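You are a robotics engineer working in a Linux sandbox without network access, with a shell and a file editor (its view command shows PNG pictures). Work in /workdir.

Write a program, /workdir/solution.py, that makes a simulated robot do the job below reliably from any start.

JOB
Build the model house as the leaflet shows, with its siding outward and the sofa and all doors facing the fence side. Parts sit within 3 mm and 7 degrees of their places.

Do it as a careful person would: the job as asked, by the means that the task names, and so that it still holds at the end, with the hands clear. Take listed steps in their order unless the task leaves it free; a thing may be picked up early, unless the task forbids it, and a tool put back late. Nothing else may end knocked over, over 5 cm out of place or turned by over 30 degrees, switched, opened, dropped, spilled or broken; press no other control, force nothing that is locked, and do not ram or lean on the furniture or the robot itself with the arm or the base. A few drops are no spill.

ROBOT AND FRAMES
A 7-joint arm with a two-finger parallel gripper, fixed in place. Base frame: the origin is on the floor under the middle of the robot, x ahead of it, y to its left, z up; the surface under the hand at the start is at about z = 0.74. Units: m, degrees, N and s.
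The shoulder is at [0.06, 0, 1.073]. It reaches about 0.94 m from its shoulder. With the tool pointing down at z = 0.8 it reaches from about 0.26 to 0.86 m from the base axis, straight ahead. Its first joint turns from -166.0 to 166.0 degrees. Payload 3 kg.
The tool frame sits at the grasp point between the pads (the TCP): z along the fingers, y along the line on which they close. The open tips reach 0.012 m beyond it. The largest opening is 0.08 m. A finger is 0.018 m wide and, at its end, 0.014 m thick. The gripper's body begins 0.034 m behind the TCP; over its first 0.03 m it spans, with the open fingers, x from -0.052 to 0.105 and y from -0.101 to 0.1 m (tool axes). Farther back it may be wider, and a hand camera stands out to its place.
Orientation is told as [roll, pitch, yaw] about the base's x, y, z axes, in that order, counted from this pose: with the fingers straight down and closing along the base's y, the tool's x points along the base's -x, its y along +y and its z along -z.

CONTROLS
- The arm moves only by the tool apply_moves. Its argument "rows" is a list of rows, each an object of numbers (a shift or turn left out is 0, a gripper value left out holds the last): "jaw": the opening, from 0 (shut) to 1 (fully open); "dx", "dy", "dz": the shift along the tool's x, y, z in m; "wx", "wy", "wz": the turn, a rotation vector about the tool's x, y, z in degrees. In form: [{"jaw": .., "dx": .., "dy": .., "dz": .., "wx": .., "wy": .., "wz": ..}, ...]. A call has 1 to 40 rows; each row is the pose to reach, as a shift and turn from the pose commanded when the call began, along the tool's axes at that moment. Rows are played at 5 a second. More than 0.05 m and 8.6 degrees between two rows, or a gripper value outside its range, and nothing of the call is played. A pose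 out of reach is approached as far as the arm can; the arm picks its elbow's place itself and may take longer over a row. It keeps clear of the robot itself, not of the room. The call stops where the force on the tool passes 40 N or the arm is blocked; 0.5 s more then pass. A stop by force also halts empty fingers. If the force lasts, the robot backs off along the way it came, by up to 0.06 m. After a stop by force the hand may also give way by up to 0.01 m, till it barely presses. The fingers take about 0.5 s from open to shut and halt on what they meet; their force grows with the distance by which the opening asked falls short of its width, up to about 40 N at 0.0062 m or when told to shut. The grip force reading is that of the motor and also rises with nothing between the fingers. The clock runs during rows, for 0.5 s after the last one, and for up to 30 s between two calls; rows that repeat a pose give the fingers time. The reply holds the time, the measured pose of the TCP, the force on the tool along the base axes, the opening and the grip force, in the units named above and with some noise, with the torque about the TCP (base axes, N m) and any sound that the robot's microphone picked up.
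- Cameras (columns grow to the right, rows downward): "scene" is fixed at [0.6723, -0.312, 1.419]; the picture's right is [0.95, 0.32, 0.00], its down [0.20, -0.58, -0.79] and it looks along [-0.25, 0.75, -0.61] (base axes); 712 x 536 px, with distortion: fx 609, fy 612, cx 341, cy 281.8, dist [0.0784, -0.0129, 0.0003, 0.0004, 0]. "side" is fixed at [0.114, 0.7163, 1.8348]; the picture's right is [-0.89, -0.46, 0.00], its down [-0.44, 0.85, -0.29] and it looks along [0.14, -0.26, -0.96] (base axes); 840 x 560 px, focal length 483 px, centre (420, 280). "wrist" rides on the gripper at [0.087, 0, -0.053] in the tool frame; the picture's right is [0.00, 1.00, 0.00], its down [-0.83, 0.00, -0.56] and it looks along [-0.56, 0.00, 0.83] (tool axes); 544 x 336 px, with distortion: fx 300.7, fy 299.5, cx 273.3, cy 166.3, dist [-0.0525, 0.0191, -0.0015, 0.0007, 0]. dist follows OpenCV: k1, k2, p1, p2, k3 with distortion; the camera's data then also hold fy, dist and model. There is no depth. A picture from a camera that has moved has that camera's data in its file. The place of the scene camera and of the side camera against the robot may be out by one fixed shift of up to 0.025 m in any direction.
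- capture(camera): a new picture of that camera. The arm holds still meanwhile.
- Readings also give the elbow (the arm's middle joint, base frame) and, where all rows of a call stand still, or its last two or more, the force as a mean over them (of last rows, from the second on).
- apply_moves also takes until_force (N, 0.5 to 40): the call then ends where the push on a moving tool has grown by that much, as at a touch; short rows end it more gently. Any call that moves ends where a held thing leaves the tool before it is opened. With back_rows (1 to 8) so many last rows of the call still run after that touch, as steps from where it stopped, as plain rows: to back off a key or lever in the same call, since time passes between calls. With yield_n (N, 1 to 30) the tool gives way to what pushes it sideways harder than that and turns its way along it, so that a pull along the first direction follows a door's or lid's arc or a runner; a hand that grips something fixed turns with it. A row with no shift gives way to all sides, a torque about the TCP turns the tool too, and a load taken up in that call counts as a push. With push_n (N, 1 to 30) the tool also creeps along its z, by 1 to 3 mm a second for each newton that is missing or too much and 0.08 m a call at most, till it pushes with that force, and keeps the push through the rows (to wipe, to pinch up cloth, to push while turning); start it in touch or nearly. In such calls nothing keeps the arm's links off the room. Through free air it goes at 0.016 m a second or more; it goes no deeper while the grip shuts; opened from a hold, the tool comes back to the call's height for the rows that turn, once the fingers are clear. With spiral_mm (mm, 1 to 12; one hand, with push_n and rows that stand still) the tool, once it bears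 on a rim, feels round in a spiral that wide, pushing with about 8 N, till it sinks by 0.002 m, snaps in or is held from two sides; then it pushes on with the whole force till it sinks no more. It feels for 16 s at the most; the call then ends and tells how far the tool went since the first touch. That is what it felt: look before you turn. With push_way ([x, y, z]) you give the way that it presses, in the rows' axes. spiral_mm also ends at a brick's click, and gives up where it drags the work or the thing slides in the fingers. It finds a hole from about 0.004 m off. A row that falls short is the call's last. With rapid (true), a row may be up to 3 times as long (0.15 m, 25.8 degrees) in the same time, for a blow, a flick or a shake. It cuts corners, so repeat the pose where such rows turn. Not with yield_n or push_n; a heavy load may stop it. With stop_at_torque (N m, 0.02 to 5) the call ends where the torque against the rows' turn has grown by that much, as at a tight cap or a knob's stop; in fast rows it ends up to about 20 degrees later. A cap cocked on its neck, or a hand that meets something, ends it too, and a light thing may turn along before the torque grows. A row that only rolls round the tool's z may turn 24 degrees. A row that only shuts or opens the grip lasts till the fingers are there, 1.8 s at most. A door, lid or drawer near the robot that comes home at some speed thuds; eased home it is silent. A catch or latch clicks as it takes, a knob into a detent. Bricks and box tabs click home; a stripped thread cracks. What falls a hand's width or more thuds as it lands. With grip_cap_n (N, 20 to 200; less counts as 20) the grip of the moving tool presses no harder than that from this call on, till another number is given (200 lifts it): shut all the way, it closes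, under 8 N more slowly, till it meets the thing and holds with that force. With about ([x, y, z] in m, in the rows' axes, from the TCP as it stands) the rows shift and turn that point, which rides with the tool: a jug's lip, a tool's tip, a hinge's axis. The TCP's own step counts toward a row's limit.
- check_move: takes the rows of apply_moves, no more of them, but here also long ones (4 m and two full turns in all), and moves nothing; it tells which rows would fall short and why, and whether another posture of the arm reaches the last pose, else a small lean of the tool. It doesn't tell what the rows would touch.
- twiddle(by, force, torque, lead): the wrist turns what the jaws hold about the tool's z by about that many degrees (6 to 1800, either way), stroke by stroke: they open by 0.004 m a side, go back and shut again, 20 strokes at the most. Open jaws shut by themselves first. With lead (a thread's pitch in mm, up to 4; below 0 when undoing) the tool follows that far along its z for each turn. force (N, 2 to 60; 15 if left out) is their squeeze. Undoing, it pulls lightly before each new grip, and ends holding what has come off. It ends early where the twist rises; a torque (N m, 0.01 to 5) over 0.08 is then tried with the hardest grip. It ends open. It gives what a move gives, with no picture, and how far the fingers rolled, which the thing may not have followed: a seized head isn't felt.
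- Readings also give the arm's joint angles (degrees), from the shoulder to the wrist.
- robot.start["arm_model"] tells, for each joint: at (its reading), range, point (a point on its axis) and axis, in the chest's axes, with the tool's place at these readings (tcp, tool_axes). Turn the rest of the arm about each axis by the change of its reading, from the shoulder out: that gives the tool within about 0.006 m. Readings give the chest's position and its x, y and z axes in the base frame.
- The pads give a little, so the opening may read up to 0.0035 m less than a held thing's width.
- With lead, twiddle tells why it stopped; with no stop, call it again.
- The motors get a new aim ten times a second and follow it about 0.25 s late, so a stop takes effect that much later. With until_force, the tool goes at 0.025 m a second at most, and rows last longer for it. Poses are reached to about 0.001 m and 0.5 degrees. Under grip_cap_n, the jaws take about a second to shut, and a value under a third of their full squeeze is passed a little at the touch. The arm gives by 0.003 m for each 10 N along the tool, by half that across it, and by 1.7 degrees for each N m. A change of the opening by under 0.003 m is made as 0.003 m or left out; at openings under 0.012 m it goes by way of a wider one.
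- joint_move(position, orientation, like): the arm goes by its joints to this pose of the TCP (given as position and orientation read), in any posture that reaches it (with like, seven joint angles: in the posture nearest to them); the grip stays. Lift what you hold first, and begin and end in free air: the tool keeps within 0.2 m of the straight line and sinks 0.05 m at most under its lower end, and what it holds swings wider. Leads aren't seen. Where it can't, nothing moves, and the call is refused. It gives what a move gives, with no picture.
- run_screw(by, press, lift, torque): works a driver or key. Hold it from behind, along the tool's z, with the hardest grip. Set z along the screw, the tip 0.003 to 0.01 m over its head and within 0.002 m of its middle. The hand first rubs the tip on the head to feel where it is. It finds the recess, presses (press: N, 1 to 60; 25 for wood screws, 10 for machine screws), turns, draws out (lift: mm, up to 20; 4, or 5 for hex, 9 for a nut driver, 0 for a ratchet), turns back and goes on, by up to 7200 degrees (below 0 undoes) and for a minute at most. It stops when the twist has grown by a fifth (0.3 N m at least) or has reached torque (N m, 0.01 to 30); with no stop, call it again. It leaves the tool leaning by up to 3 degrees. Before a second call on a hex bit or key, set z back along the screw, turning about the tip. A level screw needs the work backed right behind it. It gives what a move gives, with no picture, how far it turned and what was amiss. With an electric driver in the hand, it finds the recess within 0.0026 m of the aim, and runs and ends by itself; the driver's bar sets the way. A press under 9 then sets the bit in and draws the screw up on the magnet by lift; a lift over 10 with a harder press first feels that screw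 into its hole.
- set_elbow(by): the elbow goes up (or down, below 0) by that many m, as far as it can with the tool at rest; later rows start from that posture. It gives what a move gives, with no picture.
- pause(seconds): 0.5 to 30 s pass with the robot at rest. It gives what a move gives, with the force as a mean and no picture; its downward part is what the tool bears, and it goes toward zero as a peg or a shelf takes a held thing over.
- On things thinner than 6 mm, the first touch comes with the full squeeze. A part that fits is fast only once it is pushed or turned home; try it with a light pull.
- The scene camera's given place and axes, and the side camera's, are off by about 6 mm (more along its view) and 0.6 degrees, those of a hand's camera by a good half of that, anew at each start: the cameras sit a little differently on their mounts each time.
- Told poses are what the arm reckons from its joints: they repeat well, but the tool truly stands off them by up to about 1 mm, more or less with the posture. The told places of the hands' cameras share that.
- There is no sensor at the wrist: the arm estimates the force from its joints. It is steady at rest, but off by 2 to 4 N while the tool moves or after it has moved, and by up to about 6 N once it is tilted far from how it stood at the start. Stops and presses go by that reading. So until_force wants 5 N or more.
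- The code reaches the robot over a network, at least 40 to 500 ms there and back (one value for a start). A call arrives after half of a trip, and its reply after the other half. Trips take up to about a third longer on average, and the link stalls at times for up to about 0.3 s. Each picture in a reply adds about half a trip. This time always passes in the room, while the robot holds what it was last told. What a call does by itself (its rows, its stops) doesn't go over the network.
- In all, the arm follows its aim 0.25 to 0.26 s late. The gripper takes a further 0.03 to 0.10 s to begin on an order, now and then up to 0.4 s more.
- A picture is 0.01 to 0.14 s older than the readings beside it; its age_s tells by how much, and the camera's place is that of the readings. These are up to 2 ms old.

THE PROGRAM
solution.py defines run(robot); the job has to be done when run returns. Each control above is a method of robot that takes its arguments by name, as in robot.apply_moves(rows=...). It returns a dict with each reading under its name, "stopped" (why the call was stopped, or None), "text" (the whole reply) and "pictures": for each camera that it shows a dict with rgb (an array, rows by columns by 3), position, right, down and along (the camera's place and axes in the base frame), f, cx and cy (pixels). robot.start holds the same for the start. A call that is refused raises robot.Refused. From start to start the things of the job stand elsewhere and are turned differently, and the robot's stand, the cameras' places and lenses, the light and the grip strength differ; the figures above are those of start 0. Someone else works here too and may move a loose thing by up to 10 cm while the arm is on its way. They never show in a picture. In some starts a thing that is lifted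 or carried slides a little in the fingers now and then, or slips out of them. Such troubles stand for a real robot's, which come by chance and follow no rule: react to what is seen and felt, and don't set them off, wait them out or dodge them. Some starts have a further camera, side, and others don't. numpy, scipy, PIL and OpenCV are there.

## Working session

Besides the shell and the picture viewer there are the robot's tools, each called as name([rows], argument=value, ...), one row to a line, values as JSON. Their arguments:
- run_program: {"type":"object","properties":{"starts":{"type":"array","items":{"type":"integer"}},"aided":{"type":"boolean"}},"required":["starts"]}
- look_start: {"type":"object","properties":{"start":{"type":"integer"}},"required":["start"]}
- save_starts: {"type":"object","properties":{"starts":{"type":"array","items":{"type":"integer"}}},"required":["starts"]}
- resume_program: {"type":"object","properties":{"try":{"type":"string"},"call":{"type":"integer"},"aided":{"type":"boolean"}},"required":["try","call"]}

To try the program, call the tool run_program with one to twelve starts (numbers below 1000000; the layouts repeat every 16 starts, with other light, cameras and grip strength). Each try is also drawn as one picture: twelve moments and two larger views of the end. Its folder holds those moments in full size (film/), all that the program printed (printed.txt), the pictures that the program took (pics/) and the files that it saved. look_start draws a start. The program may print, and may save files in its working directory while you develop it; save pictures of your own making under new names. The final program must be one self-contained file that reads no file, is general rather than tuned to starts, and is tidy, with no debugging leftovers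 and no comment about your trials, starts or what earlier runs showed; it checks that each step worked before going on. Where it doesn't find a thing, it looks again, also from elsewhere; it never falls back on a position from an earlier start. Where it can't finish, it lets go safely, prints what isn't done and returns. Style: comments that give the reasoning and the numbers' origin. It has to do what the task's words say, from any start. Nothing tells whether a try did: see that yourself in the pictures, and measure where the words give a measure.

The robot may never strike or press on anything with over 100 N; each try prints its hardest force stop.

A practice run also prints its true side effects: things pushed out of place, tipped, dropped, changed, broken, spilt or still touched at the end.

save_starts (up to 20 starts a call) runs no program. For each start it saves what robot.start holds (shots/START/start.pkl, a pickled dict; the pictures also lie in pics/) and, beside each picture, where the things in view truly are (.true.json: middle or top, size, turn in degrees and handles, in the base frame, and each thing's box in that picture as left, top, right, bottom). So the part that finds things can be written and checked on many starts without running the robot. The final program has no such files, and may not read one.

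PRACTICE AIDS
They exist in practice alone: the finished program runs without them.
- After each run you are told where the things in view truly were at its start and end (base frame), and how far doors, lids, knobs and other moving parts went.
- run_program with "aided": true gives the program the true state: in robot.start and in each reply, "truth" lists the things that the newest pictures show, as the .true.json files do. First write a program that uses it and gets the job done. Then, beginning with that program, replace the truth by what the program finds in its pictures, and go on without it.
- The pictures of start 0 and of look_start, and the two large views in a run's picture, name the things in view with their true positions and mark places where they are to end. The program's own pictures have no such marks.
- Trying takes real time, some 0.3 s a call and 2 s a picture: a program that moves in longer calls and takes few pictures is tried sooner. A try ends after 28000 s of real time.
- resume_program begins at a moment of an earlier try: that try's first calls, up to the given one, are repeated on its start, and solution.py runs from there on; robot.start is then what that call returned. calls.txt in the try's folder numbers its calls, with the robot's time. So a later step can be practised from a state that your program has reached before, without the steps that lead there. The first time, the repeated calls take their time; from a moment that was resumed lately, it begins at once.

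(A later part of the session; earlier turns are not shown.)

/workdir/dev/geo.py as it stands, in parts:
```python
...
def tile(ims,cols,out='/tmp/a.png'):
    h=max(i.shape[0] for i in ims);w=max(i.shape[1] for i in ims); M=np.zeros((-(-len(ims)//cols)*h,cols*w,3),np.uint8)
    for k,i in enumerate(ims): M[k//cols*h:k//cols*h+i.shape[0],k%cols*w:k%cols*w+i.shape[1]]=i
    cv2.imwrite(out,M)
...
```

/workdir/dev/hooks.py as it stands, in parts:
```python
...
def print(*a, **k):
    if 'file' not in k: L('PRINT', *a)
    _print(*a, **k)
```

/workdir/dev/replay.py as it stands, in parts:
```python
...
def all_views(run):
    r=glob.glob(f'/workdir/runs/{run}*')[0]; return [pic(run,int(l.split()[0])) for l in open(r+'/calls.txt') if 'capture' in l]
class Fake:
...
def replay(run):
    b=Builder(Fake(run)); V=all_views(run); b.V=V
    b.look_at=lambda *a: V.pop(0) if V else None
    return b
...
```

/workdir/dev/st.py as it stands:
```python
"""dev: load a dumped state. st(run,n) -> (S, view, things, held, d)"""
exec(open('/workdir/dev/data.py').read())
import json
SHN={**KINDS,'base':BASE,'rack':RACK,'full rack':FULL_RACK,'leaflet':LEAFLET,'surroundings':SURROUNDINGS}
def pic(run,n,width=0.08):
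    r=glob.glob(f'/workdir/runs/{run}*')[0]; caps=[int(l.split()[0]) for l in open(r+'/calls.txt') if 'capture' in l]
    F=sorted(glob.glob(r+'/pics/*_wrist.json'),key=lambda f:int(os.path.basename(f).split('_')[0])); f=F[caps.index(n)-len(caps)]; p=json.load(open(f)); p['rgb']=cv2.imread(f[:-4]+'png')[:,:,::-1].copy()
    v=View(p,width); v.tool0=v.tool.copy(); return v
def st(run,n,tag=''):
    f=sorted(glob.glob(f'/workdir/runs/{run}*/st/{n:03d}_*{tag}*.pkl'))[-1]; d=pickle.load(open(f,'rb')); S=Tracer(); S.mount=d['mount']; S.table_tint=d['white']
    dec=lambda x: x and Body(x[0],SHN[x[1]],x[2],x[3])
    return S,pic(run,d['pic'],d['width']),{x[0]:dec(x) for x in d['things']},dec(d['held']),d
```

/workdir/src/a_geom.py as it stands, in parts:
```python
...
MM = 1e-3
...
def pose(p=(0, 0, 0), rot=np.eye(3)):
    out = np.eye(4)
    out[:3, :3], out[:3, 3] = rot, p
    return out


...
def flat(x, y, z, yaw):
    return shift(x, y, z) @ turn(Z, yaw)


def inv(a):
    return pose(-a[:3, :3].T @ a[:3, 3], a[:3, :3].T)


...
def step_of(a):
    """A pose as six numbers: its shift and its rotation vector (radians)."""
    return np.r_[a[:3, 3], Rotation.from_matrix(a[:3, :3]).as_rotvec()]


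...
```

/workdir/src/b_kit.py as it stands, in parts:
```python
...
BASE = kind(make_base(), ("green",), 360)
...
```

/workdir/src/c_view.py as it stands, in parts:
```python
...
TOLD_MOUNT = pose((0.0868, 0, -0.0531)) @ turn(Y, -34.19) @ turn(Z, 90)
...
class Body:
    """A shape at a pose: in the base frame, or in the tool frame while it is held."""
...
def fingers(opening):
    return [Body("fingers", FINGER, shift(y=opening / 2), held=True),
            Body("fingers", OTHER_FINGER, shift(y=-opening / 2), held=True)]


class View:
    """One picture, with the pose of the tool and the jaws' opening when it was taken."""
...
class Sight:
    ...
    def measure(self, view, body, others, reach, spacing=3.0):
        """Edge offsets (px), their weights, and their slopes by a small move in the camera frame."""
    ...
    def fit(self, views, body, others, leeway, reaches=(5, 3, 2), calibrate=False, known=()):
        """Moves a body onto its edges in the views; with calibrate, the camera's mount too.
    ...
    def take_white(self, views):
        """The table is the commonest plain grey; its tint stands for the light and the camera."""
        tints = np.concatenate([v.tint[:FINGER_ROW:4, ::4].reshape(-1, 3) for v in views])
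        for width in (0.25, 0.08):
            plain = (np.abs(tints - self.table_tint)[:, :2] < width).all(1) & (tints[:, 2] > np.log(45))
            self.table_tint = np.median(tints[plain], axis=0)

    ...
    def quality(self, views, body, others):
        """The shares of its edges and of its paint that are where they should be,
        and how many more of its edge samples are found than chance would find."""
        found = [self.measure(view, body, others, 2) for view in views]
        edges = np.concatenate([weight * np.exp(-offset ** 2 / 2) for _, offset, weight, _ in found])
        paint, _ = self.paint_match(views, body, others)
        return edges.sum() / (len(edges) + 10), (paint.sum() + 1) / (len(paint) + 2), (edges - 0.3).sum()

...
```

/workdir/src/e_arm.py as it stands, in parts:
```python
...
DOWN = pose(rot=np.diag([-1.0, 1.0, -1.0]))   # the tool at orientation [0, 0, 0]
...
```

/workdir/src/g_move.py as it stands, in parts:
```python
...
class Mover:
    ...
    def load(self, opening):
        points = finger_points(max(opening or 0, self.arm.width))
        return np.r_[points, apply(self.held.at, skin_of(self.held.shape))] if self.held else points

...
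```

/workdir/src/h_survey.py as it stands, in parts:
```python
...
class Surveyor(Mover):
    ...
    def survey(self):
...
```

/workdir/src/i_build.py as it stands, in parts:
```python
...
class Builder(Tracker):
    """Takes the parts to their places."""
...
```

View /tmp/a.png

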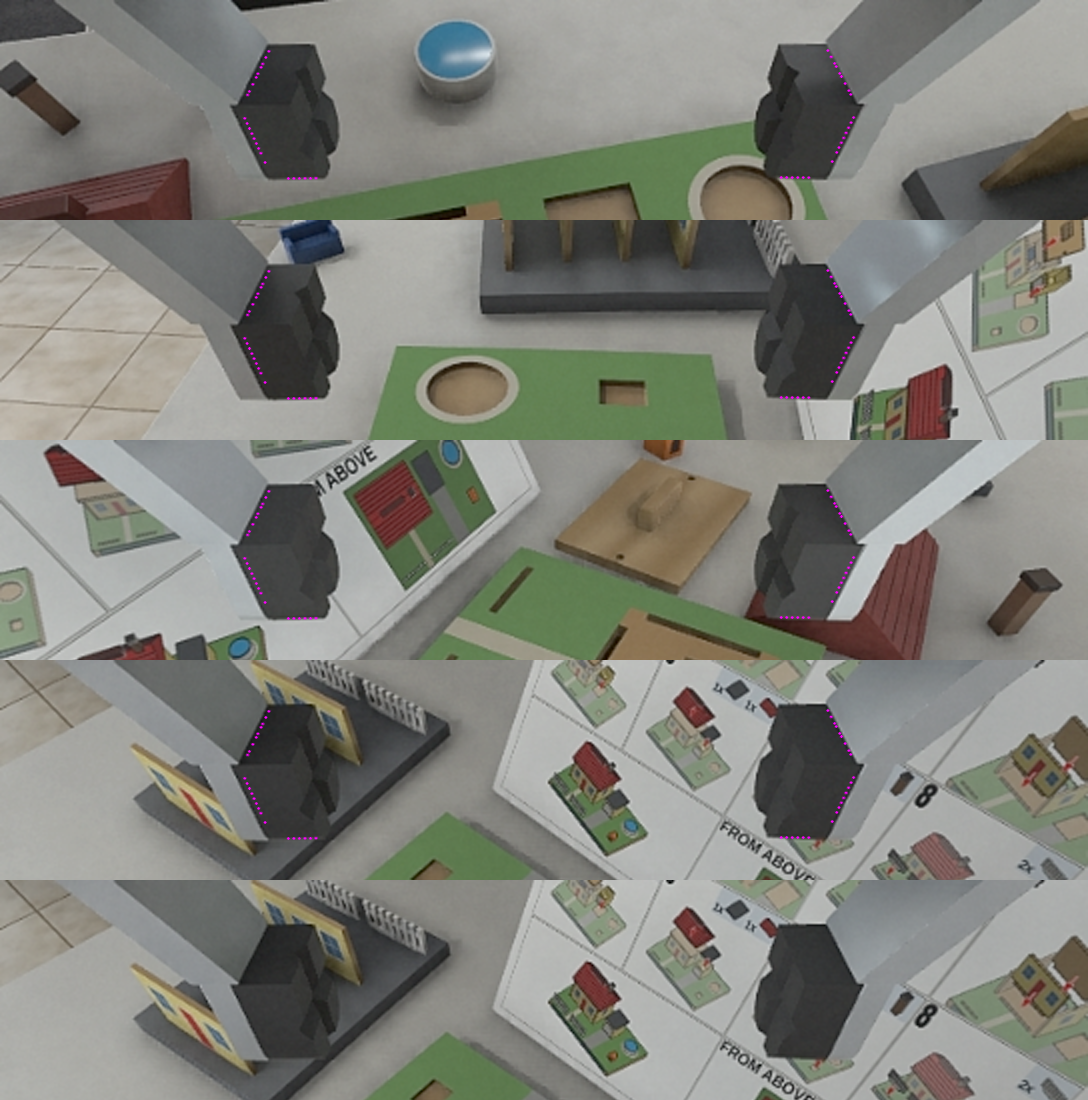

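```bash
cd /workdir && cat > /tmp/cal.py <<'E'
exec(open('/workdir/dev/replay.py').read())
import io,contextlib
for run in sys.argv[1:]:
    k=int(run.split('start')[1])
    b=Builder(Fake(run)); r=glob.glob(f'/workdir/runs/{run}')[0]
    caps=[int(l.split()[0]) for l in open(r+'/calls.txt') if 'capture' in l]
    last=int([l for l in open(r+'/log.txt') if 'calibrated' in l][0][1:].split()[0])
    V=[pic(run,n) for n in caps if n<=last]
    b.sight.take_white(V)
    try:
        d=pickle.load(open(sorted(glob.glob(r+'/st/*survey.pkl'))[0],'rb')); T={x[0]:Body(x[0],SHN[x[1]],x[2],x[3]) for x in d['things']}; base=T['base']; oth=[T['leaflet']]
    except IndexError:
        base=Body('base',BASE,flat(.5,.178,.76,94)); oth=[]
    base,_=b.sight.fit(V,base,oth,(10,10,10,.3,.3,3),(12,8,5,3,2),calibrate=True)
    m0=step_of(inv(TOLD_MOUNT)@b.sight.mount)*[1e3,1e3,1e3,57,57,57]; known=fingers(0.08)
    base,_=b.sight.fit(V,base,oth,(3,3,3,.2,.2,1),(10,6,4,2),calibrate=True,known=known)
    m1=step_of(inv(TOLD_MOUNT)@b.sight.mount)*[1e3,1e3,1e3,57,57,57]
    res=[]
    for f in known:
        R=[b.sight.measure(v,f,[],3) for v in V]; idx,off,w=[np.concatenate([x[i] for x in R]) for i in range(3)]
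        res+=[np.median(off[(f.shape.line_of[idx]==l)&(w>0.5)]) for l in range(3)]
    print(run,np.round(m0[:3],1),np.round(m1[:3],1),np.round(res,1),np.round([b.sight.quality(V,f,[])[0] for f in known],2),'w',V[0].focal.round(0))
E
python /tmp/cal.py 022_start41 022_start28 022_start29 022_start31 022_start34 020_start14 020_start17 020_start25 018_start0 018_start3 018_start5 018_start6 $(cd runs; ls -d 019_*) 2>&1 | grep -v Warn
```

```text
022_start41 [  1.5   0.2 -11.4] [ 1.6 -0.2 -9.9] [ 3.6 -0.5 -2.2 -2.   0.5  0.9] [0.26 0.49] w [301. 300.]
022_start28 [ 1.7 -3.2  1.2] [ 1.7 -4.1  2.3] [ 0.2  0.2  0.1 -0.1 -0.4 -0.1] [0.9  0.93] w [301. 300.]
022_start29 [ 1.9 -1.3 -5.2] [ 0.5 -1.5 -5.1] [ 1.1 -0.1 -0.   0.3 -1.4 -0.1] [0.78 0.79] w [301. 300.]
022_start31 [ 3.7 -1.8 -2.5] [ 3.8 -2.6 -1.8] [ 0.1  0.5  0.4 -0.2 -0.3 -0.4] [0.9  0.92] w [301. 300.]
022_start34 [-3.1  3.4 -1.9] [-3.3  3.7 -2.5] [ 0.2  0.5  0.3 -0.3 -0.4 -0.7] [0.89 0.85] w [301. 300.]
020_start14 [-0.  -4.8 -8.9] [-0.5 -5.6 -8.1] [ 0.3  0.3  0.1  0.  -0.8 -0.3] [0.92 0.9 ] w [301. 300.]
020_start17 [ 2.7  0.7 -1.2] [ 2.7  1.  -1.5] [ 0.4  0.4  0.5 -0.3 -0.4 -0.4] [0.84 0.89] w [301. 300.]
020_start25 [1.7 2.  9.6] [0.7 2.7 9.5] [ 1.2 -0.3 -0.3 -0.  -0.2 -0.4] [0.75 0.91] w [301. 300.]
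018_start0 [-1.5  1.8  4.2] [-1.5  2.2  3.2] [-0.   0.5  0.4 -0.1 -0.5 -0.6] [0.91 0.88] w [301. 300.]
018_start3 [ 1.  -0.2 -4.1] [ 0.2 -0.9 -4. ] [ 0.5  0.4  0.3  0.1 -0.5 -0.7] [0.89 0.86] w [301. 300.]
018_start5 [-0.9  3.6 -1. ] [-1.4  3.6 -1. ] [ 0.5  0.7  0.2 -0.2 -0.2 -0.6] [0.85 0.86] w [301. 300.]
018_start6 [4.4 1.7 7.1] [4.6 2.1 6.6] [ 0.1  0.6  0.4 -0.3 -0.1 -0.3] [0.88 0.91] w [301. 300.]
019_start11 [-2.6  4.3  0.7] [-2.8  3.6  1.2] [ 0.3  0.5  0.2 -0.3 -0.6 -0.5] [0.89 0.87] w [301. 300.]
019_start8 [-3.1 -3.6 -1.9] [-3.6 -3.5 -1.5] [ 0.6  0.2 -0.3 -0.3 -0.1 -0.4] [0.87 0.9 ] w [301. 300.]
```

```bash
cd /workdir && cat > /tmp/cal2.py <<'E'
exec(open('/workdir/dev/replay.py').read())
for run in sys.argv[1:]:
    b=Builder(Fake(run)); r=glob.glob(f'/workdir/runs/{run}')[0]
    caps=[int(l.split()[0]) for l in open(r+'/calls.txt') if 'capture' in l]
    last=int([l for l in open(r+'/log.txt') if 'calibrated' in l][0][1:].split()[0])
    V=[pic(run,n) for n in caps if n<=last]
    b.sight.take_white(V)
    try:
        d=pickle.load(open(sorted(glob.glob(r+'/st/*survey.pkl'))[0],'rb')); T={x[0]:Body(x[0],SHN[x[1]],x[2],x[3]) for x in d['things']}; base=T['base']; oth=[T['leaflet']]
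    except IndexError:
        base=Body('base',BASE,flat(.5,.178,.76,94)); oth=[]
    base,_=b.sight.fit(V,base,oth,(10,10,10,.3,.3,3),(12,8,5,3,2),calibrate=True)
    rough=b.sight.mount; known=fingers(0.08); out=[]
    for d in itertools.product(np.arange(-2,2.1,.5),np.arange(-2,2.1,.5),np.arange(-3,3.1,.5)):
        b.sight.mount=rough@pose(np.array(d)*MM)
        out.append((min(b.sight.quality(V[-2:],f,[])[0] for f in known),d))
    print(run,np.round(step_of(inv(TOLD_MOUNT)@rough)*[1e3,1e3,1e3,57,57,57],1)); 
    for q,d in sorted(out)[::-1][:6]: print('  %.2f'%q,np.array(d))
E
python /tmp/cal2.py 022_start41 022_start29 2>&1 | grep -v Warn; cat > /tmp/z.py <<'E'
exec(open('/workdir/dev/replay.py').read())
ims=[]
for run,n in (('022_start41',-1),('022_start28',12),('020_start14',12)):
    V=all_views(run)[:13]; im=np.mean([v.rgb for v in V],0)[245:,:][::-1,::-1,::-1]
    im=cv2.resize(im,None,fx=5,fy=5,interpolation=cv2.INTER_CUBIC).clip(0,255); im=(255*(im/255)**0.6).astype(np.uint8)
    ims.append(np.c_['1',im[:,450:950],im[:,1800:2300]] if 0 else np.concatenate([im[:,450:950],im[:,1800:2300]],1))
tile(ims,1)
E
python /tmp/z.py
```

```text
022_start41 [  1.5   0.2 -11.4  -0.2   0.    0.1]
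  0.65 [0.  0.5 3. ]
  0.60 [0. 0. 3.]
  0.54 [-0.5  0.5  3. ]
  0.53 [-0.5  0.   3. ]
  0.51 [0. 1. 3.]
  0.50 [0.  0.  2.5]
022_start29 [ 1.9 -1.3 -5.2 -0.3 -0.3 -0.3]
  0.53 [-1.  0.  0.]
  0.51 [-1.5  0.   0.5]
  0.51 [-1.   0.   0.5]
  0.45 [-1.  -0.5  0. ]
  0.38 [-1.  -0.5 -0.5]
  0.38 [-1.5 -0.5  0. ]
```

View /tmp/a.png

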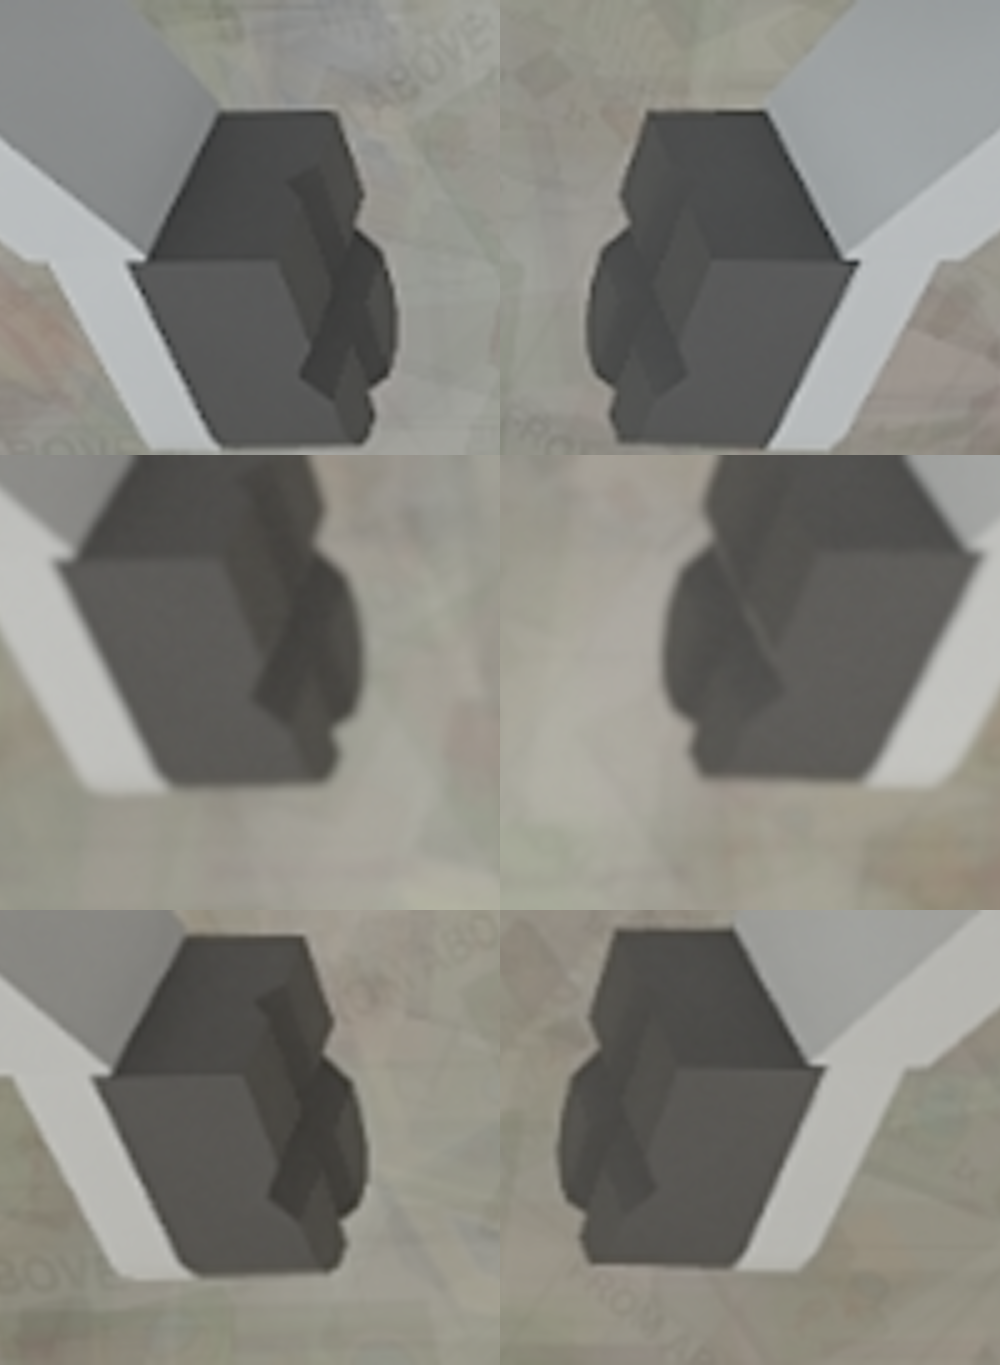

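```bash
cd /workdir && cat > /tmp/cal.py <<'E'
exec(open('/workdir/dev/replay.py').read())
for run in sys.argv[1:]:
    k=int(run.split('start')[1])
    b=Builder(Fake(run)); r=glob.glob(f'/workdir/runs/{run}')[0]
    caps=[int(l.split()[0]) for l in open(r+'/calls.txt') if 'capture' in l]
    last=int([l for l in open(r+'/log.txt') if 'calibrated' in l][0][1:].split()[0])
    V=[pic(run,n) for n in caps if n<=last]
    b.sight.take_white(V)
    try:
        d=pickle.load(open(sorted(glob.glob(r+'/st/*survey.pkl'))[0],'rb')); T={x[0]:Body(x[0],SHN[x[1]],x[2],x[3]) for x in d['things']}; base=T['base']; oth=[T['leaflet']]
    except IndexError:
        base=Body('base',BASE,flat(.5,.178,.76,94)); oth=[]
    base0,_=b.sight.fit(V,base,oth,(10,10,10,.3,.3,3),(12,8,5,3,2),calibrate=True); rough=b.sight.mount
    for W in (1,4,10):
        b.sight.mount=rough; known=fingers(0.08)
        base,_=b.sight.fit(V,base0,oth,(3,3,3,.2,.2,1),(10,6,4,2),calibrate=True,known=known*W)
        m1=step_of(inv(TOLD_MOUNT)@b.sight.mount)*[1e3,1e3,1e3,57,57,57]
        res=[]
        for f in known:
            R=[b.sight.measure(v,f,[],3) for v in V]; idx,off,w=[np.concatenate([x[i] for x in R]) for i in range(3)]
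            res+=[np.median(off[(f.shape.line_of[idx]==l)&(w>0.5)]) for l in range(3)]
        print(run[4:],W,np.round(m1,2),np.round(res,1),np.round([b.sight.quality(V,f,[])[0] for f in [base]+known],2),'%.4f'%base.at[2,3])
E
python /tmp/cal.py 022_start41 022_start28 022_start29 022_start31 022_start34 020_start14 020_start25 018_start0 018_start3 2>&1 | grep -v Warn
```

```text
start41 1 [ 1.59 -0.21 -9.93 -0.12  0.    0.13] [ 3.6 -0.5 -2.2 -2.   0.5  0.9] [0.93 0.26 0.49] 0.7576
start41 4 [ 1.17  0.86 -8.72  0.11  0.07  0.13] [ 0.7  0.2  0.2 -0.6 -0.3 -0.1] [0.89 0.86 0.89] 0.7564
start41 10 [ 1.15  0.97 -8.62  0.13  0.07  0.12] [ 0.5  0.4  0.4 -0.4 -0.3 -0.2] [0.88 0.87 0.91] 0.7563
start28 1 [ 1.7  -4.13  2.31 -0.06  0.5   0.14] [ 0.2  0.2  0.1 -0.1 -0.4 -0.1] [0.86 0.9  0.93] 0.7599
start28 4 [ 1.7  -4.14  2.33 -0.06  0.5   0.14] [ 0.1  0.2  0.2 -0.1 -0.4 -0.2] [0.86 0.9  0.93] 0.7599
start28 10 [ 1.7  -4.15  2.34 -0.06  0.5   0.14] [ 0.1  0.2  0.2 -0.2 -0.4 -0.2] [0.86 0.9  0.93] 0.7599
start29 1 [ 0.51 -1.49 -5.07 -0.34 -0.13 -0.25] [ 1.1 -0.1 -0.   0.3 -1.4 -0.1] [0.88 0.78 0.79] 0.7588
start29 4 [ 0.37 -1.47 -4.97 -0.33 -0.1  -0.2 ] [ 0.6 -0.1  0.4  0.  -1.2 -0. ] [0.87 0.86 0.84] 0.7586
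start29 10 [ 0.41 -1.49 -4.95 -0.33 -0.11 -0.12] [ 0.5 -0.1  0.5 -0.1 -1.  -0.1] [0.86 0.88 0.87] 0.7587
start31 1 [ 3.77 -2.61 -1.82 -0.06  0.07  0.27] [ 0.1  0.5  0.4 -0.2 -0.3 -0.4] [0.88 0.9  0.92] 0.7595
start31 4 [ 3.78 -2.68 -1.85 -0.07  0.07  0.27] [ 0.2  0.4  0.3 -0.2 -0.3 -0.4] [0.88 0.9  0.91] 0.7596
start31 10 [ 3.77 -2.69 -1.86 -0.08  0.07  0.26] [ 0.3  0.4  0.3 -0.3 -0.3 -0.3] [0.88 0.9  0.91] 0.7596
start34 1 [-3.26  3.69 -2.46  0.09  0.18 -0.12] [ 0.2  0.5  0.3 -0.3 -0.4 -0.7] [0.93 0.89 0.85] 0.7594
start34 4 [-3.29  3.67 -2.51  0.08  0.19 -0.13] [ 0.3  0.5  0.3 -0.4 -0.4 -0.6] [0.93 0.89 0.86] 0.7594
start34 10 [-3.31  3.65 -2.52  0.08  0.19 -0.14] [ 0.3  0.5  0.3 -0.4 -0.4 -0.5] [0.93 0.89 0.87] 0.7594
start14 1 [-0.45 -5.56 -8.08 -0.14 -0.09  0.38] [ 0.3  0.3  0.1  0.  -0.8 -0.3] [0.92 0.92 0.9 ] 0.7597
start14 4 [-0.49 -5.61 -8.08 -0.15 -0.09  0.39] [ 0.3  0.2  0.2 -0.1 -0.5 -0.3] [0.92 0.92 0.91] 0.7597
start14 10 [-0.5  -5.63 -8.08 -0.15 -0.09  0.4 ] [ 0.3  0.2  0.2 -0.2 -0.5 -0.3] [0.92 0.92 0.92] 0.7597
start25 1 [ 0.73  2.67  9.53 -0.24 -0.22 -0.38] [ 1.2 -0.3 -0.3 -0.  -0.2 -0.4] [0.9  0.75 0.91] 0.7593
start25 4 [ 0.57  2.78  9.62 -0.22 -0.2  -0.37] [ 0.5  0.   0.2 -0.2 -0.5 -0.3] [0.9  0.9  0.91] 0.7592
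start25 10 [ 0.55  2.8   9.64 -0.21 -0.19 -0.35] [ 0.3  0.1  0.3 -0.2 -0.5 -0.3] [0.9  0.91 0.91] 0.7592
start0 1 [-1.5   2.19  3.25  0.18  0.47 -0.06] [-0.   0.5  0.4 -0.1 -0.5 -0.6] [0.92 0.91 0.88] 0.7596
start0 4 [-1.51  2.13  3.17  0.16  0.47 -0.06] [ 0.1  0.4  0.2 -0.3 -0.5 -0.5] [0.92 0.92 0.89] 0.7597
start0 10 [-1.52  2.12  3.16  0.16  0.47 -0.06] [ 0.1  0.4  0.2 -0.3 -0.5 -0.4] [0.92 0.92 0.9 ] 0.7597
start3 1 [ 0.17 -0.86 -4.04  0.14  0.14 -0.24] [ 0.5  0.4  0.3  0.1 -0.5 -0.7] [0.91 0.89 0.86] 0.7592
start3 4 [ 0.09 -0.93 -4.08  0.13  0.16 -0.23] [ 0.4  0.3  0.4 -0.2 -0.5 -0.4] [0.9  0.89 0.89] 0.7593
start3 10 [ 0.09 -0.96 -4.09  0.12  0.16 -0.22] [ 0.4  0.3  0.4 -0.3 -0.4 -0.4] [0.9  0.89 0.89] 0.7593
```

```bash
cd /workdir && cat > /tmp/sk.py <<'E'
exec(open('/workdir/dev/replay.py').read())
import re,ast
for run in sys.argv[1:]:
    r=f'/workdir/runs/{run}'; caps=[int(l.split()[0]) for l in open(r+'/calls.txt') if 'capture' in l][:13]
    R={}
    for l in open(r+'/calls.log'):
        m=re.findall(r'\[[-0-9., e]+\]',l); n=int(l.split()[0])
        if 'apply_moves' in l: R[n]=(ast.literal_eval(m[0]),ast.literal_eval(m[1]),l.split(']')[3].split()[0])
    D=[]
    for n in caps:
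        if n-1 in R:
            p,o,w=R[n-1]; at=pose(p,Rotation.from_euler('xyz',o,degrees=True).as_matrix())@DOWN; v=pic(run,n)
            D.append(np.r_[(v.tool-at)[:3,3]*1e3,step_of(inv(at)@v.tool)*[1e3,1e3,1e3,57,57,57],float(w)*1e3])
    print(run,np.round(np.mean(D,0),2),np.round(np.std(D,0)[:6],1),v.focal,v.centre,v.dist)
E
python /tmp/sk.py 022_start41 022_start28 022_start29 020_start14 020_start25; head -3 runs/022_start41/calls.log
```

```text
022_start41 [ 0.37 -0.72 -3.15 -1.75 -0.49  2.86  0.04  0.02 -0.01 80.  ] [1.  0.9 0.3 0.6 0.7 0.3] [300.7 299.5] [273.3 166.3] [-0.052  0.019 -0.002  0.001  0.   ]
022_start28 [ 1.35 -0.01 -0.13 -0.82 -0.65 -0.08  0.06 -0.09  0.01 79.9 ] [0.3 0.3 0.2 0.7 0.6 0.3] [300.7 299.5] [273.3 166.3] [-0.052  0.019 -0.002  0.001  0.   ]
022_start29 [ 0.43  0.95 -0.03 -0.82  0.24 -0.21 -0.04  0.02 -0.03 80.  ] [0.3 0.4 0.2 0.5 0.6 0.2] [300.7 299.5] [273.3 166.3] [-0.052  0.019 -0.002  0.001  0.   ]
020_start14 [ 0.12 -0.74 -0.05 -0.19 -0.58 -0.01 -0.02 -0.08  0.01 79.9 ] [0.3 0.2 0.2 0.3 0.5 0.2] [300.7 299.5] [273.3 166.3] [-0.052  0.019 -0.002  0.001  0.   ]
020_start25 [-0.49 -0.75 -0.17  0.19 -0.6   0.22 -0.08  0.05  0.03 80.  ] [0.3 0.3 0.2 0.5 0.5 0.3] [300.7 299.5] [273.3 166.3] [-0.052  0.019 -0.002  0.001  0.   ]
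1 apply_moves {} 9 [0.4318, 0.0726, 1.0978] [0.0, 8.3, 44.0] [0.8, 1.1, -0.4] 0.08 0.1 [4.5, -26.9, 7.6, 140.3, -1.1, 73.3, -32.5] None
3 apply_moves {} 9 [0.3967, 0.1738, 1.0985] [-0.1, 8.0, -5.7] [0.1, -0.4, 1.8] 0.08 0.0 [2.1, -28.6, 20.5, 140.0, 13.4, 74.9, 21.0] None
5 apply_moves {} 10 [0.3114, 0.5056, 1.0024] [-0.1, 24.0, 0.4] [-0.4, -0.8, 2.2] 0.08 0.0 [20.7, 18.0, 40.0, 109.8, 9.9, 68.9, 55.5] None
```

```bash
cd /workdir && cat > /tmp/sk.py <<'E'
exec(open('/workdir/dev/replay.py').read())
import re,ast
for run in sys.argv[1:]:
    r=f'/workdir/runs/{run}'
    if not os.path.exists(r+'/calls.log'): continue
    caps=[int(l.split()[0]) for l in open(r+'/calls.txt') if 'capture' in l][:40]
    R={}
    for l in open(r+'/calls.log'):
        m=re.findall(r'\[[-0-9., e]+\]',l); n=int(l.split()[0])
        if 'apply_moves' in l and 'push_way' not in l: R[n]=(ast.literal_eval(m[0]),ast.literal_eval(m[1]),l.split(']')[3].split()[0])
    A=[];B=[]
    for n in caps:
        if n-1 in R:
            p,o,w=R[n-1]; at=pose(p,Rotation.from_euler('xyz',o,degrees=True).as_matrix())@DOWN
            try: v=pic(run,n)
            except Exception: break
            A.append(np.c_[np.eye(3),at[:3,:3]]); B.append((v.tool-at)[:3,3]*1e3)
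    if len(A)<8: continue
    A=np.concatenate(A);B=np.concatenate(B); x=np.linalg.lstsq(A,B,rcond=None)[0]
    print(run,np.round(x,1),'res %.2f'%np.std(A@x-B),'base only res %.2f'%np.std(B.reshape(-1,3)-B.reshape(-1,3).mean(0)), 'side' if glob.glob(r+'/pics/*side*') else '')
E
python /tmp/sk.py $(cd runs; ls -d 017_* 018_* 019_* 020_* 022_*); cat runs/022_start41/pics/000_wrist.json; echo; cat runs/022_start28/pics/000_wrist.json
```

```text
017_start0 [-0.7 -0.3 -0.6 -0.2 -0.  -0.7] res 0.24 base only res 0.27 side
017_start1 [ 0.4 -0.7 -0.6 -0.2  0.  -0.7] res 0.27 base only res 0.30 side
017_start2 [-0.4  0.9 -0.9 -0.2 -0.  -0.8] res 0.27 base only res 0.31 side
017_start3 [-0.7  1.1 -0.8 -0.2 -0.1 -0.8] res 0.22 base only res 0.26 side
017_start5 [ 0.   0.9 -0.8 -0.2 -0.  -0.9] res 0.26 base only res 0.31 side
017_start6 [ 0.7  0.4 -0.5 -0.2  0.1 -0.7] res 0.22 base only res 0.27 side
017_start7 [ 1.  -0.4 -1.  -0.1 -0.1 -1.1] res 0.26 base only res 0.29 side
017_start9 [-0.5  0.5 -0.6 -0.2 -0.  -0.7] res 0.20 base only res 0.26 side
018_start0 [-0.6 -0.4 -0.3 -0.3 -0.  -0.6] res 0.21 base only res 0.28 side
018_start3 [-0.6  1.  -0.7 -0.3  0.  -0.7] res 0.21 base only res 0.27 side
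018_start5 [ 0.1  0.8 -0.  -0.3 -0.1 -0.1] res 0.22 base only res 0.29 side
018_start6 [ 0.7  0.4 -0.6 -0.2  0.1 -0.6] res 0.21 base only res 0.26 side
019_start11 [ 0.7 -0.6 -0.6 -0.2 -0.1 -0.7] res 0.25 base only res 0.32 side
019_start8 [-0.8 -0.8 -0.7 -0.3  0.2 -0.6] res 0.26 base only res 0.34 side
{"position": [0.3304, -0.0832, 1.0997], "right": [0.0002, 1.0, 0.0004], "down": [0.8274, -0.0004, 0.5616], "along": [0.5616, 0.0002, -0.8274], "f": 300.7, "cx": 273.3, "cy": 166.3, "fy": 299.5, "dist": [-0.0525, 0.0191, -0.0015, 0.0007, 0], "model": "radial", "age_s": 0.045}
{"position": [0.2845, 0.4193, 1.0841], "right": [0.0009, 1.0, 0.0004], "down": [0.8263, -0.0009, 0.5632], "along": [0.5632, -0.0002, -0.8263], "f": 300.7, "cx": 273.3, "cy": 166.3, "fy": 299.5, "dist": [-0.0525, 0.0191, -0.0015, 0.0007, 0], "model": "radial", "age_s": 0.039}Traceback (most recent call last):
  File "/tmp/sk.py", line 6, in <module>
    caps=[int(l.split()[0]) for l in open(r+'/calls.txt') if 'capture' in l][:40]
                                     ~~~~^^^^^^^^^^^^^^^^
FileNotFoundError: [Errno 2] No such file or directory: '/workdir/runs/020_start12/calls.txt'
```

save_starts(starts=[41,100,101,102,103,104,105,106,107,108,109,110,111,112,113,114,115,116,117,118])

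```text
shots/41: start.pkl, pics/000_scene.true.json, pics/000_wrist.true.json, pics/000_side.true.json
shots/100: start.pkl, pics/000_scene.true.json, pics/000_wrist.true.json, pics/000_side.true.json
shots/101: start.pkl, pics/000_scene.true.json, pics/000_wrist.true.json, pics/000_side.true.json
shots/102: start.pkl, pics/000_scene.true.json, pics/000_wrist.true.json, pics/000_side.true.json
shots/103: start.pkl, pics/000_scene.true.json, pics/000_wrist.true.json, pics/000_side.true.json
shots/104: start.pkl, pics/000_scene.true.json, pics/000_wrist.true.json, pics/000_side.true.json
shots/105: start.pkl, pics/000_scene.true.json, pics/000_wrist.true.json, pics/000_side.true.json
shots/106: start.pkl, pics/000_scene.true.json, pics/000_wrist.true.json, pics/000_side.true.json
shots/107: start.pkl, pics/000_scene.true.json, pics/000_wrist.true.json, pics/000_side.true.json
shots/108: start.pkl, pics/000_scene.true.json, pics/000_wrist.true.json, pics/000_side.true.json
shots/109: start.pkl, pics/000_scene.true.json, pics/000_wrist.true.json, pics/000_side.true.json
shots/110: start.pkl, pics/000_scene.true.json, pics/000_wrist.true.json, pics/000_side.true.json
shots/111: start.pkl, pics/000_scene.true.json, pics/000_wrist.true.json, pics/000_side.true.json
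shots/112: start.pkl, pics/000_scene.true.json, pics/000_wrist.true.json, pics/000_side.true.json
shots/113: start.pkl, pics/000_scene.true.json, pics/000_wrist.true.json, pics/000_side.true.json
shots/114: start.pkl, pics/000_scene.true.json, pics/000_wrist.true.json, pics/000_side.true.json
shots/115: start.pkl, pics/000_scene.true.json, pics/000_wrist.true.json, pics/000_side.true.json
shots/116: start.pkl, pics/000_scene.true.json, pics/000_wrist.true.json, pics/000_side.true.json
shots/117: start.pkl, pics/000_scene.true.json, pics/000_wrist.true.json, pics/000_side.true.json
shots/118: start.pkl, pics/000_scene.true.json, pics/000_wrist.true.json, pics/000_side.true.json
```

```bash
cd /workdir && cat > /tmp/sk2.py <<'E'
exec(open('/workdir/dev/replay.py').read())
for k in sorted(int(os.path.basename(d)) for d in glob.glob('/workdir/shots/*')):
    s=pickle.load(open(f'/workdir/shots/{k}/start.pkl','rb')); at=pose(s['position'],Rotation.from_euler('xyz',s['orientation'],degrees=True).as_matrix())@DOWN
    p=s['pictures']['wrist']; v=View(p)
    print(k,np.round((v.tool-at)[:3,3]*1e3,1),np.round(step_of(inv(at)@v.tool)[3:]*57,1),v.focal,v.size,list(s['pictures']),np.round(s['chest position'],3),np.round(np.array(s['arm_model']['tcp'])+s['chest position']-s['position'],4) if 'tcp' in s['arm_model'] else '')
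E
python /tmp/sk2.py; sed -i 's/if not os.path.exists(r+.\/calls.log.): continue/if not os.path.exists(r+"\/calls.txt") or not os.path.exists(r+"\/calls.log"): continue/' /tmp/sk.py; python /tmp/sk.py $(cd runs; ls -d 020_* 022_*)
```

```text
0 [-0.8 -0.5 -0.2] [-0.1 -0.   0.1] [300.7 299.5] [544 336] ['scene', 'wrist', 'side'] [-0.     0.     1.073] [-0.  0. -0.]
1 [ 0.6 -0.6 -0.1] [-0.1 -0.   0. ] [300.7 299.5] [544 336] ['scene', 'wrist', 'side'] [0.    0.    1.073] [0. 0. 0.]
2 [-0.1  1.1 -0.1] [ 0.  -0.   0.1] [300.7 299.5] [544 336] ['scene', 'wrist', 'side'] [-0.     0.     1.073] [ 0.  0. -0.]
3 [-0.5  1.2  0. ] [-0.1  0.1  0. ] [300.7 299.5] [544 336] ['scene', 'wrist', 'side'] [0.    0.    1.073] [-0.  0.  0.]
4 [-0.4  1.1 -0. ] [ 0.1  0.  -0.1] [300.7 299.5] [544 336] ['scene', 'wrist', 'side'] [ 0.    -0.     1.073] [0. 0. 0.]
5 [ 0.1  1.  -0.1] [-0.1  0.   0. ] [300.7 299.5] [544 336] ['scene', 'wrist', 'side'] [ 0.    -0.     1.073] [-0.  0. -0.]
6 [0.7 0.4 0. ] [ 0.  -0.1 -0. ] [300.7 299.5] [544 336] ['scene', 'wrist', 'side'] [-0.    -0.     1.073] [-0.  0. -0.]
7 [ 1.2 -0.2  0.1] [-0.  -0.1  0. ] [300.7 299.5] [544 336] ['scene', 'wrist', 'side'] [ 0.    -0.     1.073] [0. 0. 0.]
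8 [-0.3 -0.9 -0.3] [ 0.   0.1 -0.1] [300.7 299.5] [544 336] ['scene', 'wrist', 'side'] [0.    0.    1.073] [ 0. -0. -0.]
9 [-0.4  0.5  0.3] [ 0.  -0.1 -0.1] [300.7 299.5] [544 336] ['scene', 'wrist', 'side'] [-0.     0.     1.073] [-0. -0.  0.]
10 [-0.7 -0.3 -0. ] [ 0.  -0.   0.1] [300.7 299.5] [544 336] ['scene', 'wrist', 'side'] [-0.     0.     1.073] [0. 0. 0.]
11 [ 0.9 -0.7  0.2] [ 0.1 -0.1  0.1] [300.7 299.5] [544 336] ['scene', 'wrist', 'side'] [-0.    -0.     1.073] [ 0. -0.  0.]
12 [-0.1  0.7  0.1] [-0.1 -0.  -0. ] [300.7 299.5] [544 336] ['scene', 'wrist', 'side'] [-0.     0.     1.073] [-0.  0.  0.]
13 [-0.8 -0.3  0.2] [-0.1  0.  -0. ] [300.7 299.5] [544 336] ['scene', 'wrist', 'side'] [ 0.    -0.     1.073] [-0.  0.  0.]
14 [-0.  -0.5  0. ] [-0.  -0.1  0. ] [300.7 299.5] [544 336] ['scene', 'wrist', 'side'] [-0.    -0.     1.073] [-0.  0.  0.]
15 [ 0.1 -1.  -0.2] [0. 0. 0.] [300.7 299.5] [544 336] ['scene', 'wrist', 'side'] [-0.    -0.     1.073] [-0.  0.  0.]
41 [ 1.6 -0.8 -2.4] [0.1 0.  0. ] [300.7 299.5] [544 336] ['scene', 'wrist', 'side'] [ 0.    -0.     1.073] [ 0. -0.  0.]
100 [-0.5 -0.4 -0.1] [-0.1 -0.   0.1] [300.7 299.5] [544 336] ['scene', 'wrist', 'side'] [ 0.    -0.     1.073] [ 0. -0.  0.]
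101 [-0.8  0.2 -0.1] [ 0. -0. -0.] [300.7 299.5] [544 336] ['scene', 'wrist', 'side'] [-0.    -0.     1.073] [ 0. -0.  0.]
102 [0.9 0.  0.2] [ 0.1 -0.   0. ] [300.7 299.5] [544 336] ['scene', 'wrist', 'side'] [ 0.    -0.     1.073] [ 0. -0.  0.]
103 [-0.1 -0.6  0. ] [ 0.1  0.  -0. ] [300.7 299.5] [544 336] ['scene', 'wrist', 'side'] [-0.    -0.     1.073] [-0.  0. -0.]
104 [ 1.1 -0.8 -0.2] [0. 0. 0.] [300.7 299.5] [544 336] ['scene', 'wrist', 'side'] [ 0.    -0.     1.073] [ 0. -0.  0.]
105 [ 0.9 -0.3  0.2] [ 0.  -0.1 -0.1] [300.7 299.5] [544 336] ['scene', 'wrist', 'side'] [ 0.    -0.     1.073] [ 0.  0. -0.]
106 [ 1.   0.8 -0.1] [ 0. -0.  0.] [300.7 299.5] [544 336] ['scene', 'wrist', 'side'] [-0.     0.     1.073] [ 0.  0. -0.]
107 [-0.8 -0.1  0. ] [-0.1 -0.1 -0. ] [300.7 299.5] [544 336] ['scene', 'wrist', 'side'] [-0.     0.     1.073] [-0.  0.  0.]
108 [-0.3  0.4 -0.1] [-0.  -0.1 -0. ] [300.7 299.5] [544 336] ['scene', 'wrist', 'side'] [ 0.    -0.     1.073] [-0. -0.  0.]
109 [ 0.6  1.1 -0.3] [-0. -0.  0.] [300.7 299.5] [544 336] ['scene', 'wrist', 'side'] [-0.    -0.     1.073] [-0.     0.    -0.001]
110 [-0.9 -0.3  0. ] [ 0. -0.  0.] [300.7 299.5] [544 336] ['scene', 'wrist', 'side'] [-0.     0.     1.073] [0. 0. 0.]
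111 [ 1.  -0.2  0. ] [-0.  -0.   0.1] [300.7 299.5] [544 336] ['scene', 'wrist', 'side'] [0.    0.    1.073] [-0. -0.  0.]
112 [0.7 0.8 0.1] [ 0.1 -0.1  0. ] [300.7 299.5] [544 336] ['scene', 'wrist', 'side'] [-0.    -0.     1.073] [-0. -0.  0.]
113 [0.7 0.9 0. ] [-0. -0.  0.] [300.7 299.5] [544 336] ['scene', 'wrist', 'side'] [-0.    -0.     1.073] [-0. -0.  0.]
114 [-0.1 -1.2 -0.1] [-0.1  0.   0.1] [300.7 299.5] [544 336] ['scene', 'wrist', 'side'] [-0.     0.     1.073] [0. 0. 0.]
115 [ 1.4 -0.1 -0.1] [0. 0. 0.] [300.7 299.5] [544 336] ['scene', 'wrist', 'side'] [-0.    -0.     1.073] [ 0. -0.  0.]
116 [-0.6  1.4 -0.6] [ 0.1 -0.1 -0.1] [300.7 299.5] [544 336] ['scene', 'wrist', 'side'] [ 0.    -0.     1.073] [0. 0. 0.]
117 [0.4 0.9 0.2] [-0.  -0.1 -0. ] [300.7 299.5] [544 336] ['scene', 'wrist', 'side'] [0.    0.    1.073] [ 0. -0. -0.]
118 [-0.2 -0.6  0.3] [ 0.1 -0.1 -0.1] [300.7 299.5] [544 336] ['scene', 'wrist', 'side'] [0.    0.    1.073] [0. 0. 0.]
020_start14 [-0.2 -0.7 -0.8 -0.2 -0.1 -0.8] res 0.22 base only res 0.26 side
020_start17 [ 0.7 -0.5 -0.5 -0.3  0.1 -0.5] res 0.28 base only res 0.34 side
020_start25 [-0.6 -0.7 -0.3 -0.2 -0.1 -0.4] res 0.25 base only res 0.30 side
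020_start27 [ 0.   0.9 -0.6 -0.2 -0.1 -0.7] res 0.23 base only res 0.29 side
022_start28 [ 1.2 -0.3 -0.9 -0.2  0.1 -0.8] res 0.20 base only res 0.25 side
022_start29 [ 0.3  0.6 -0.7 -0.3  0.1 -0.7] res 0.24 base only res 0.29 side
022_start31 [-0.6 -0.6 -0.3 -0.3  0.1 -0.4] res 0.23 base only res 0.27 side
022_start34 [ 0.1 -0.6 -0.7 -0.2  0.  -0.8] res 0.18 base only res 0.22 side
022_start41 [-0.6 -0.9 -0.4 -2.2  0.1  2.4] res 0.28 base only res 0.78 side
```

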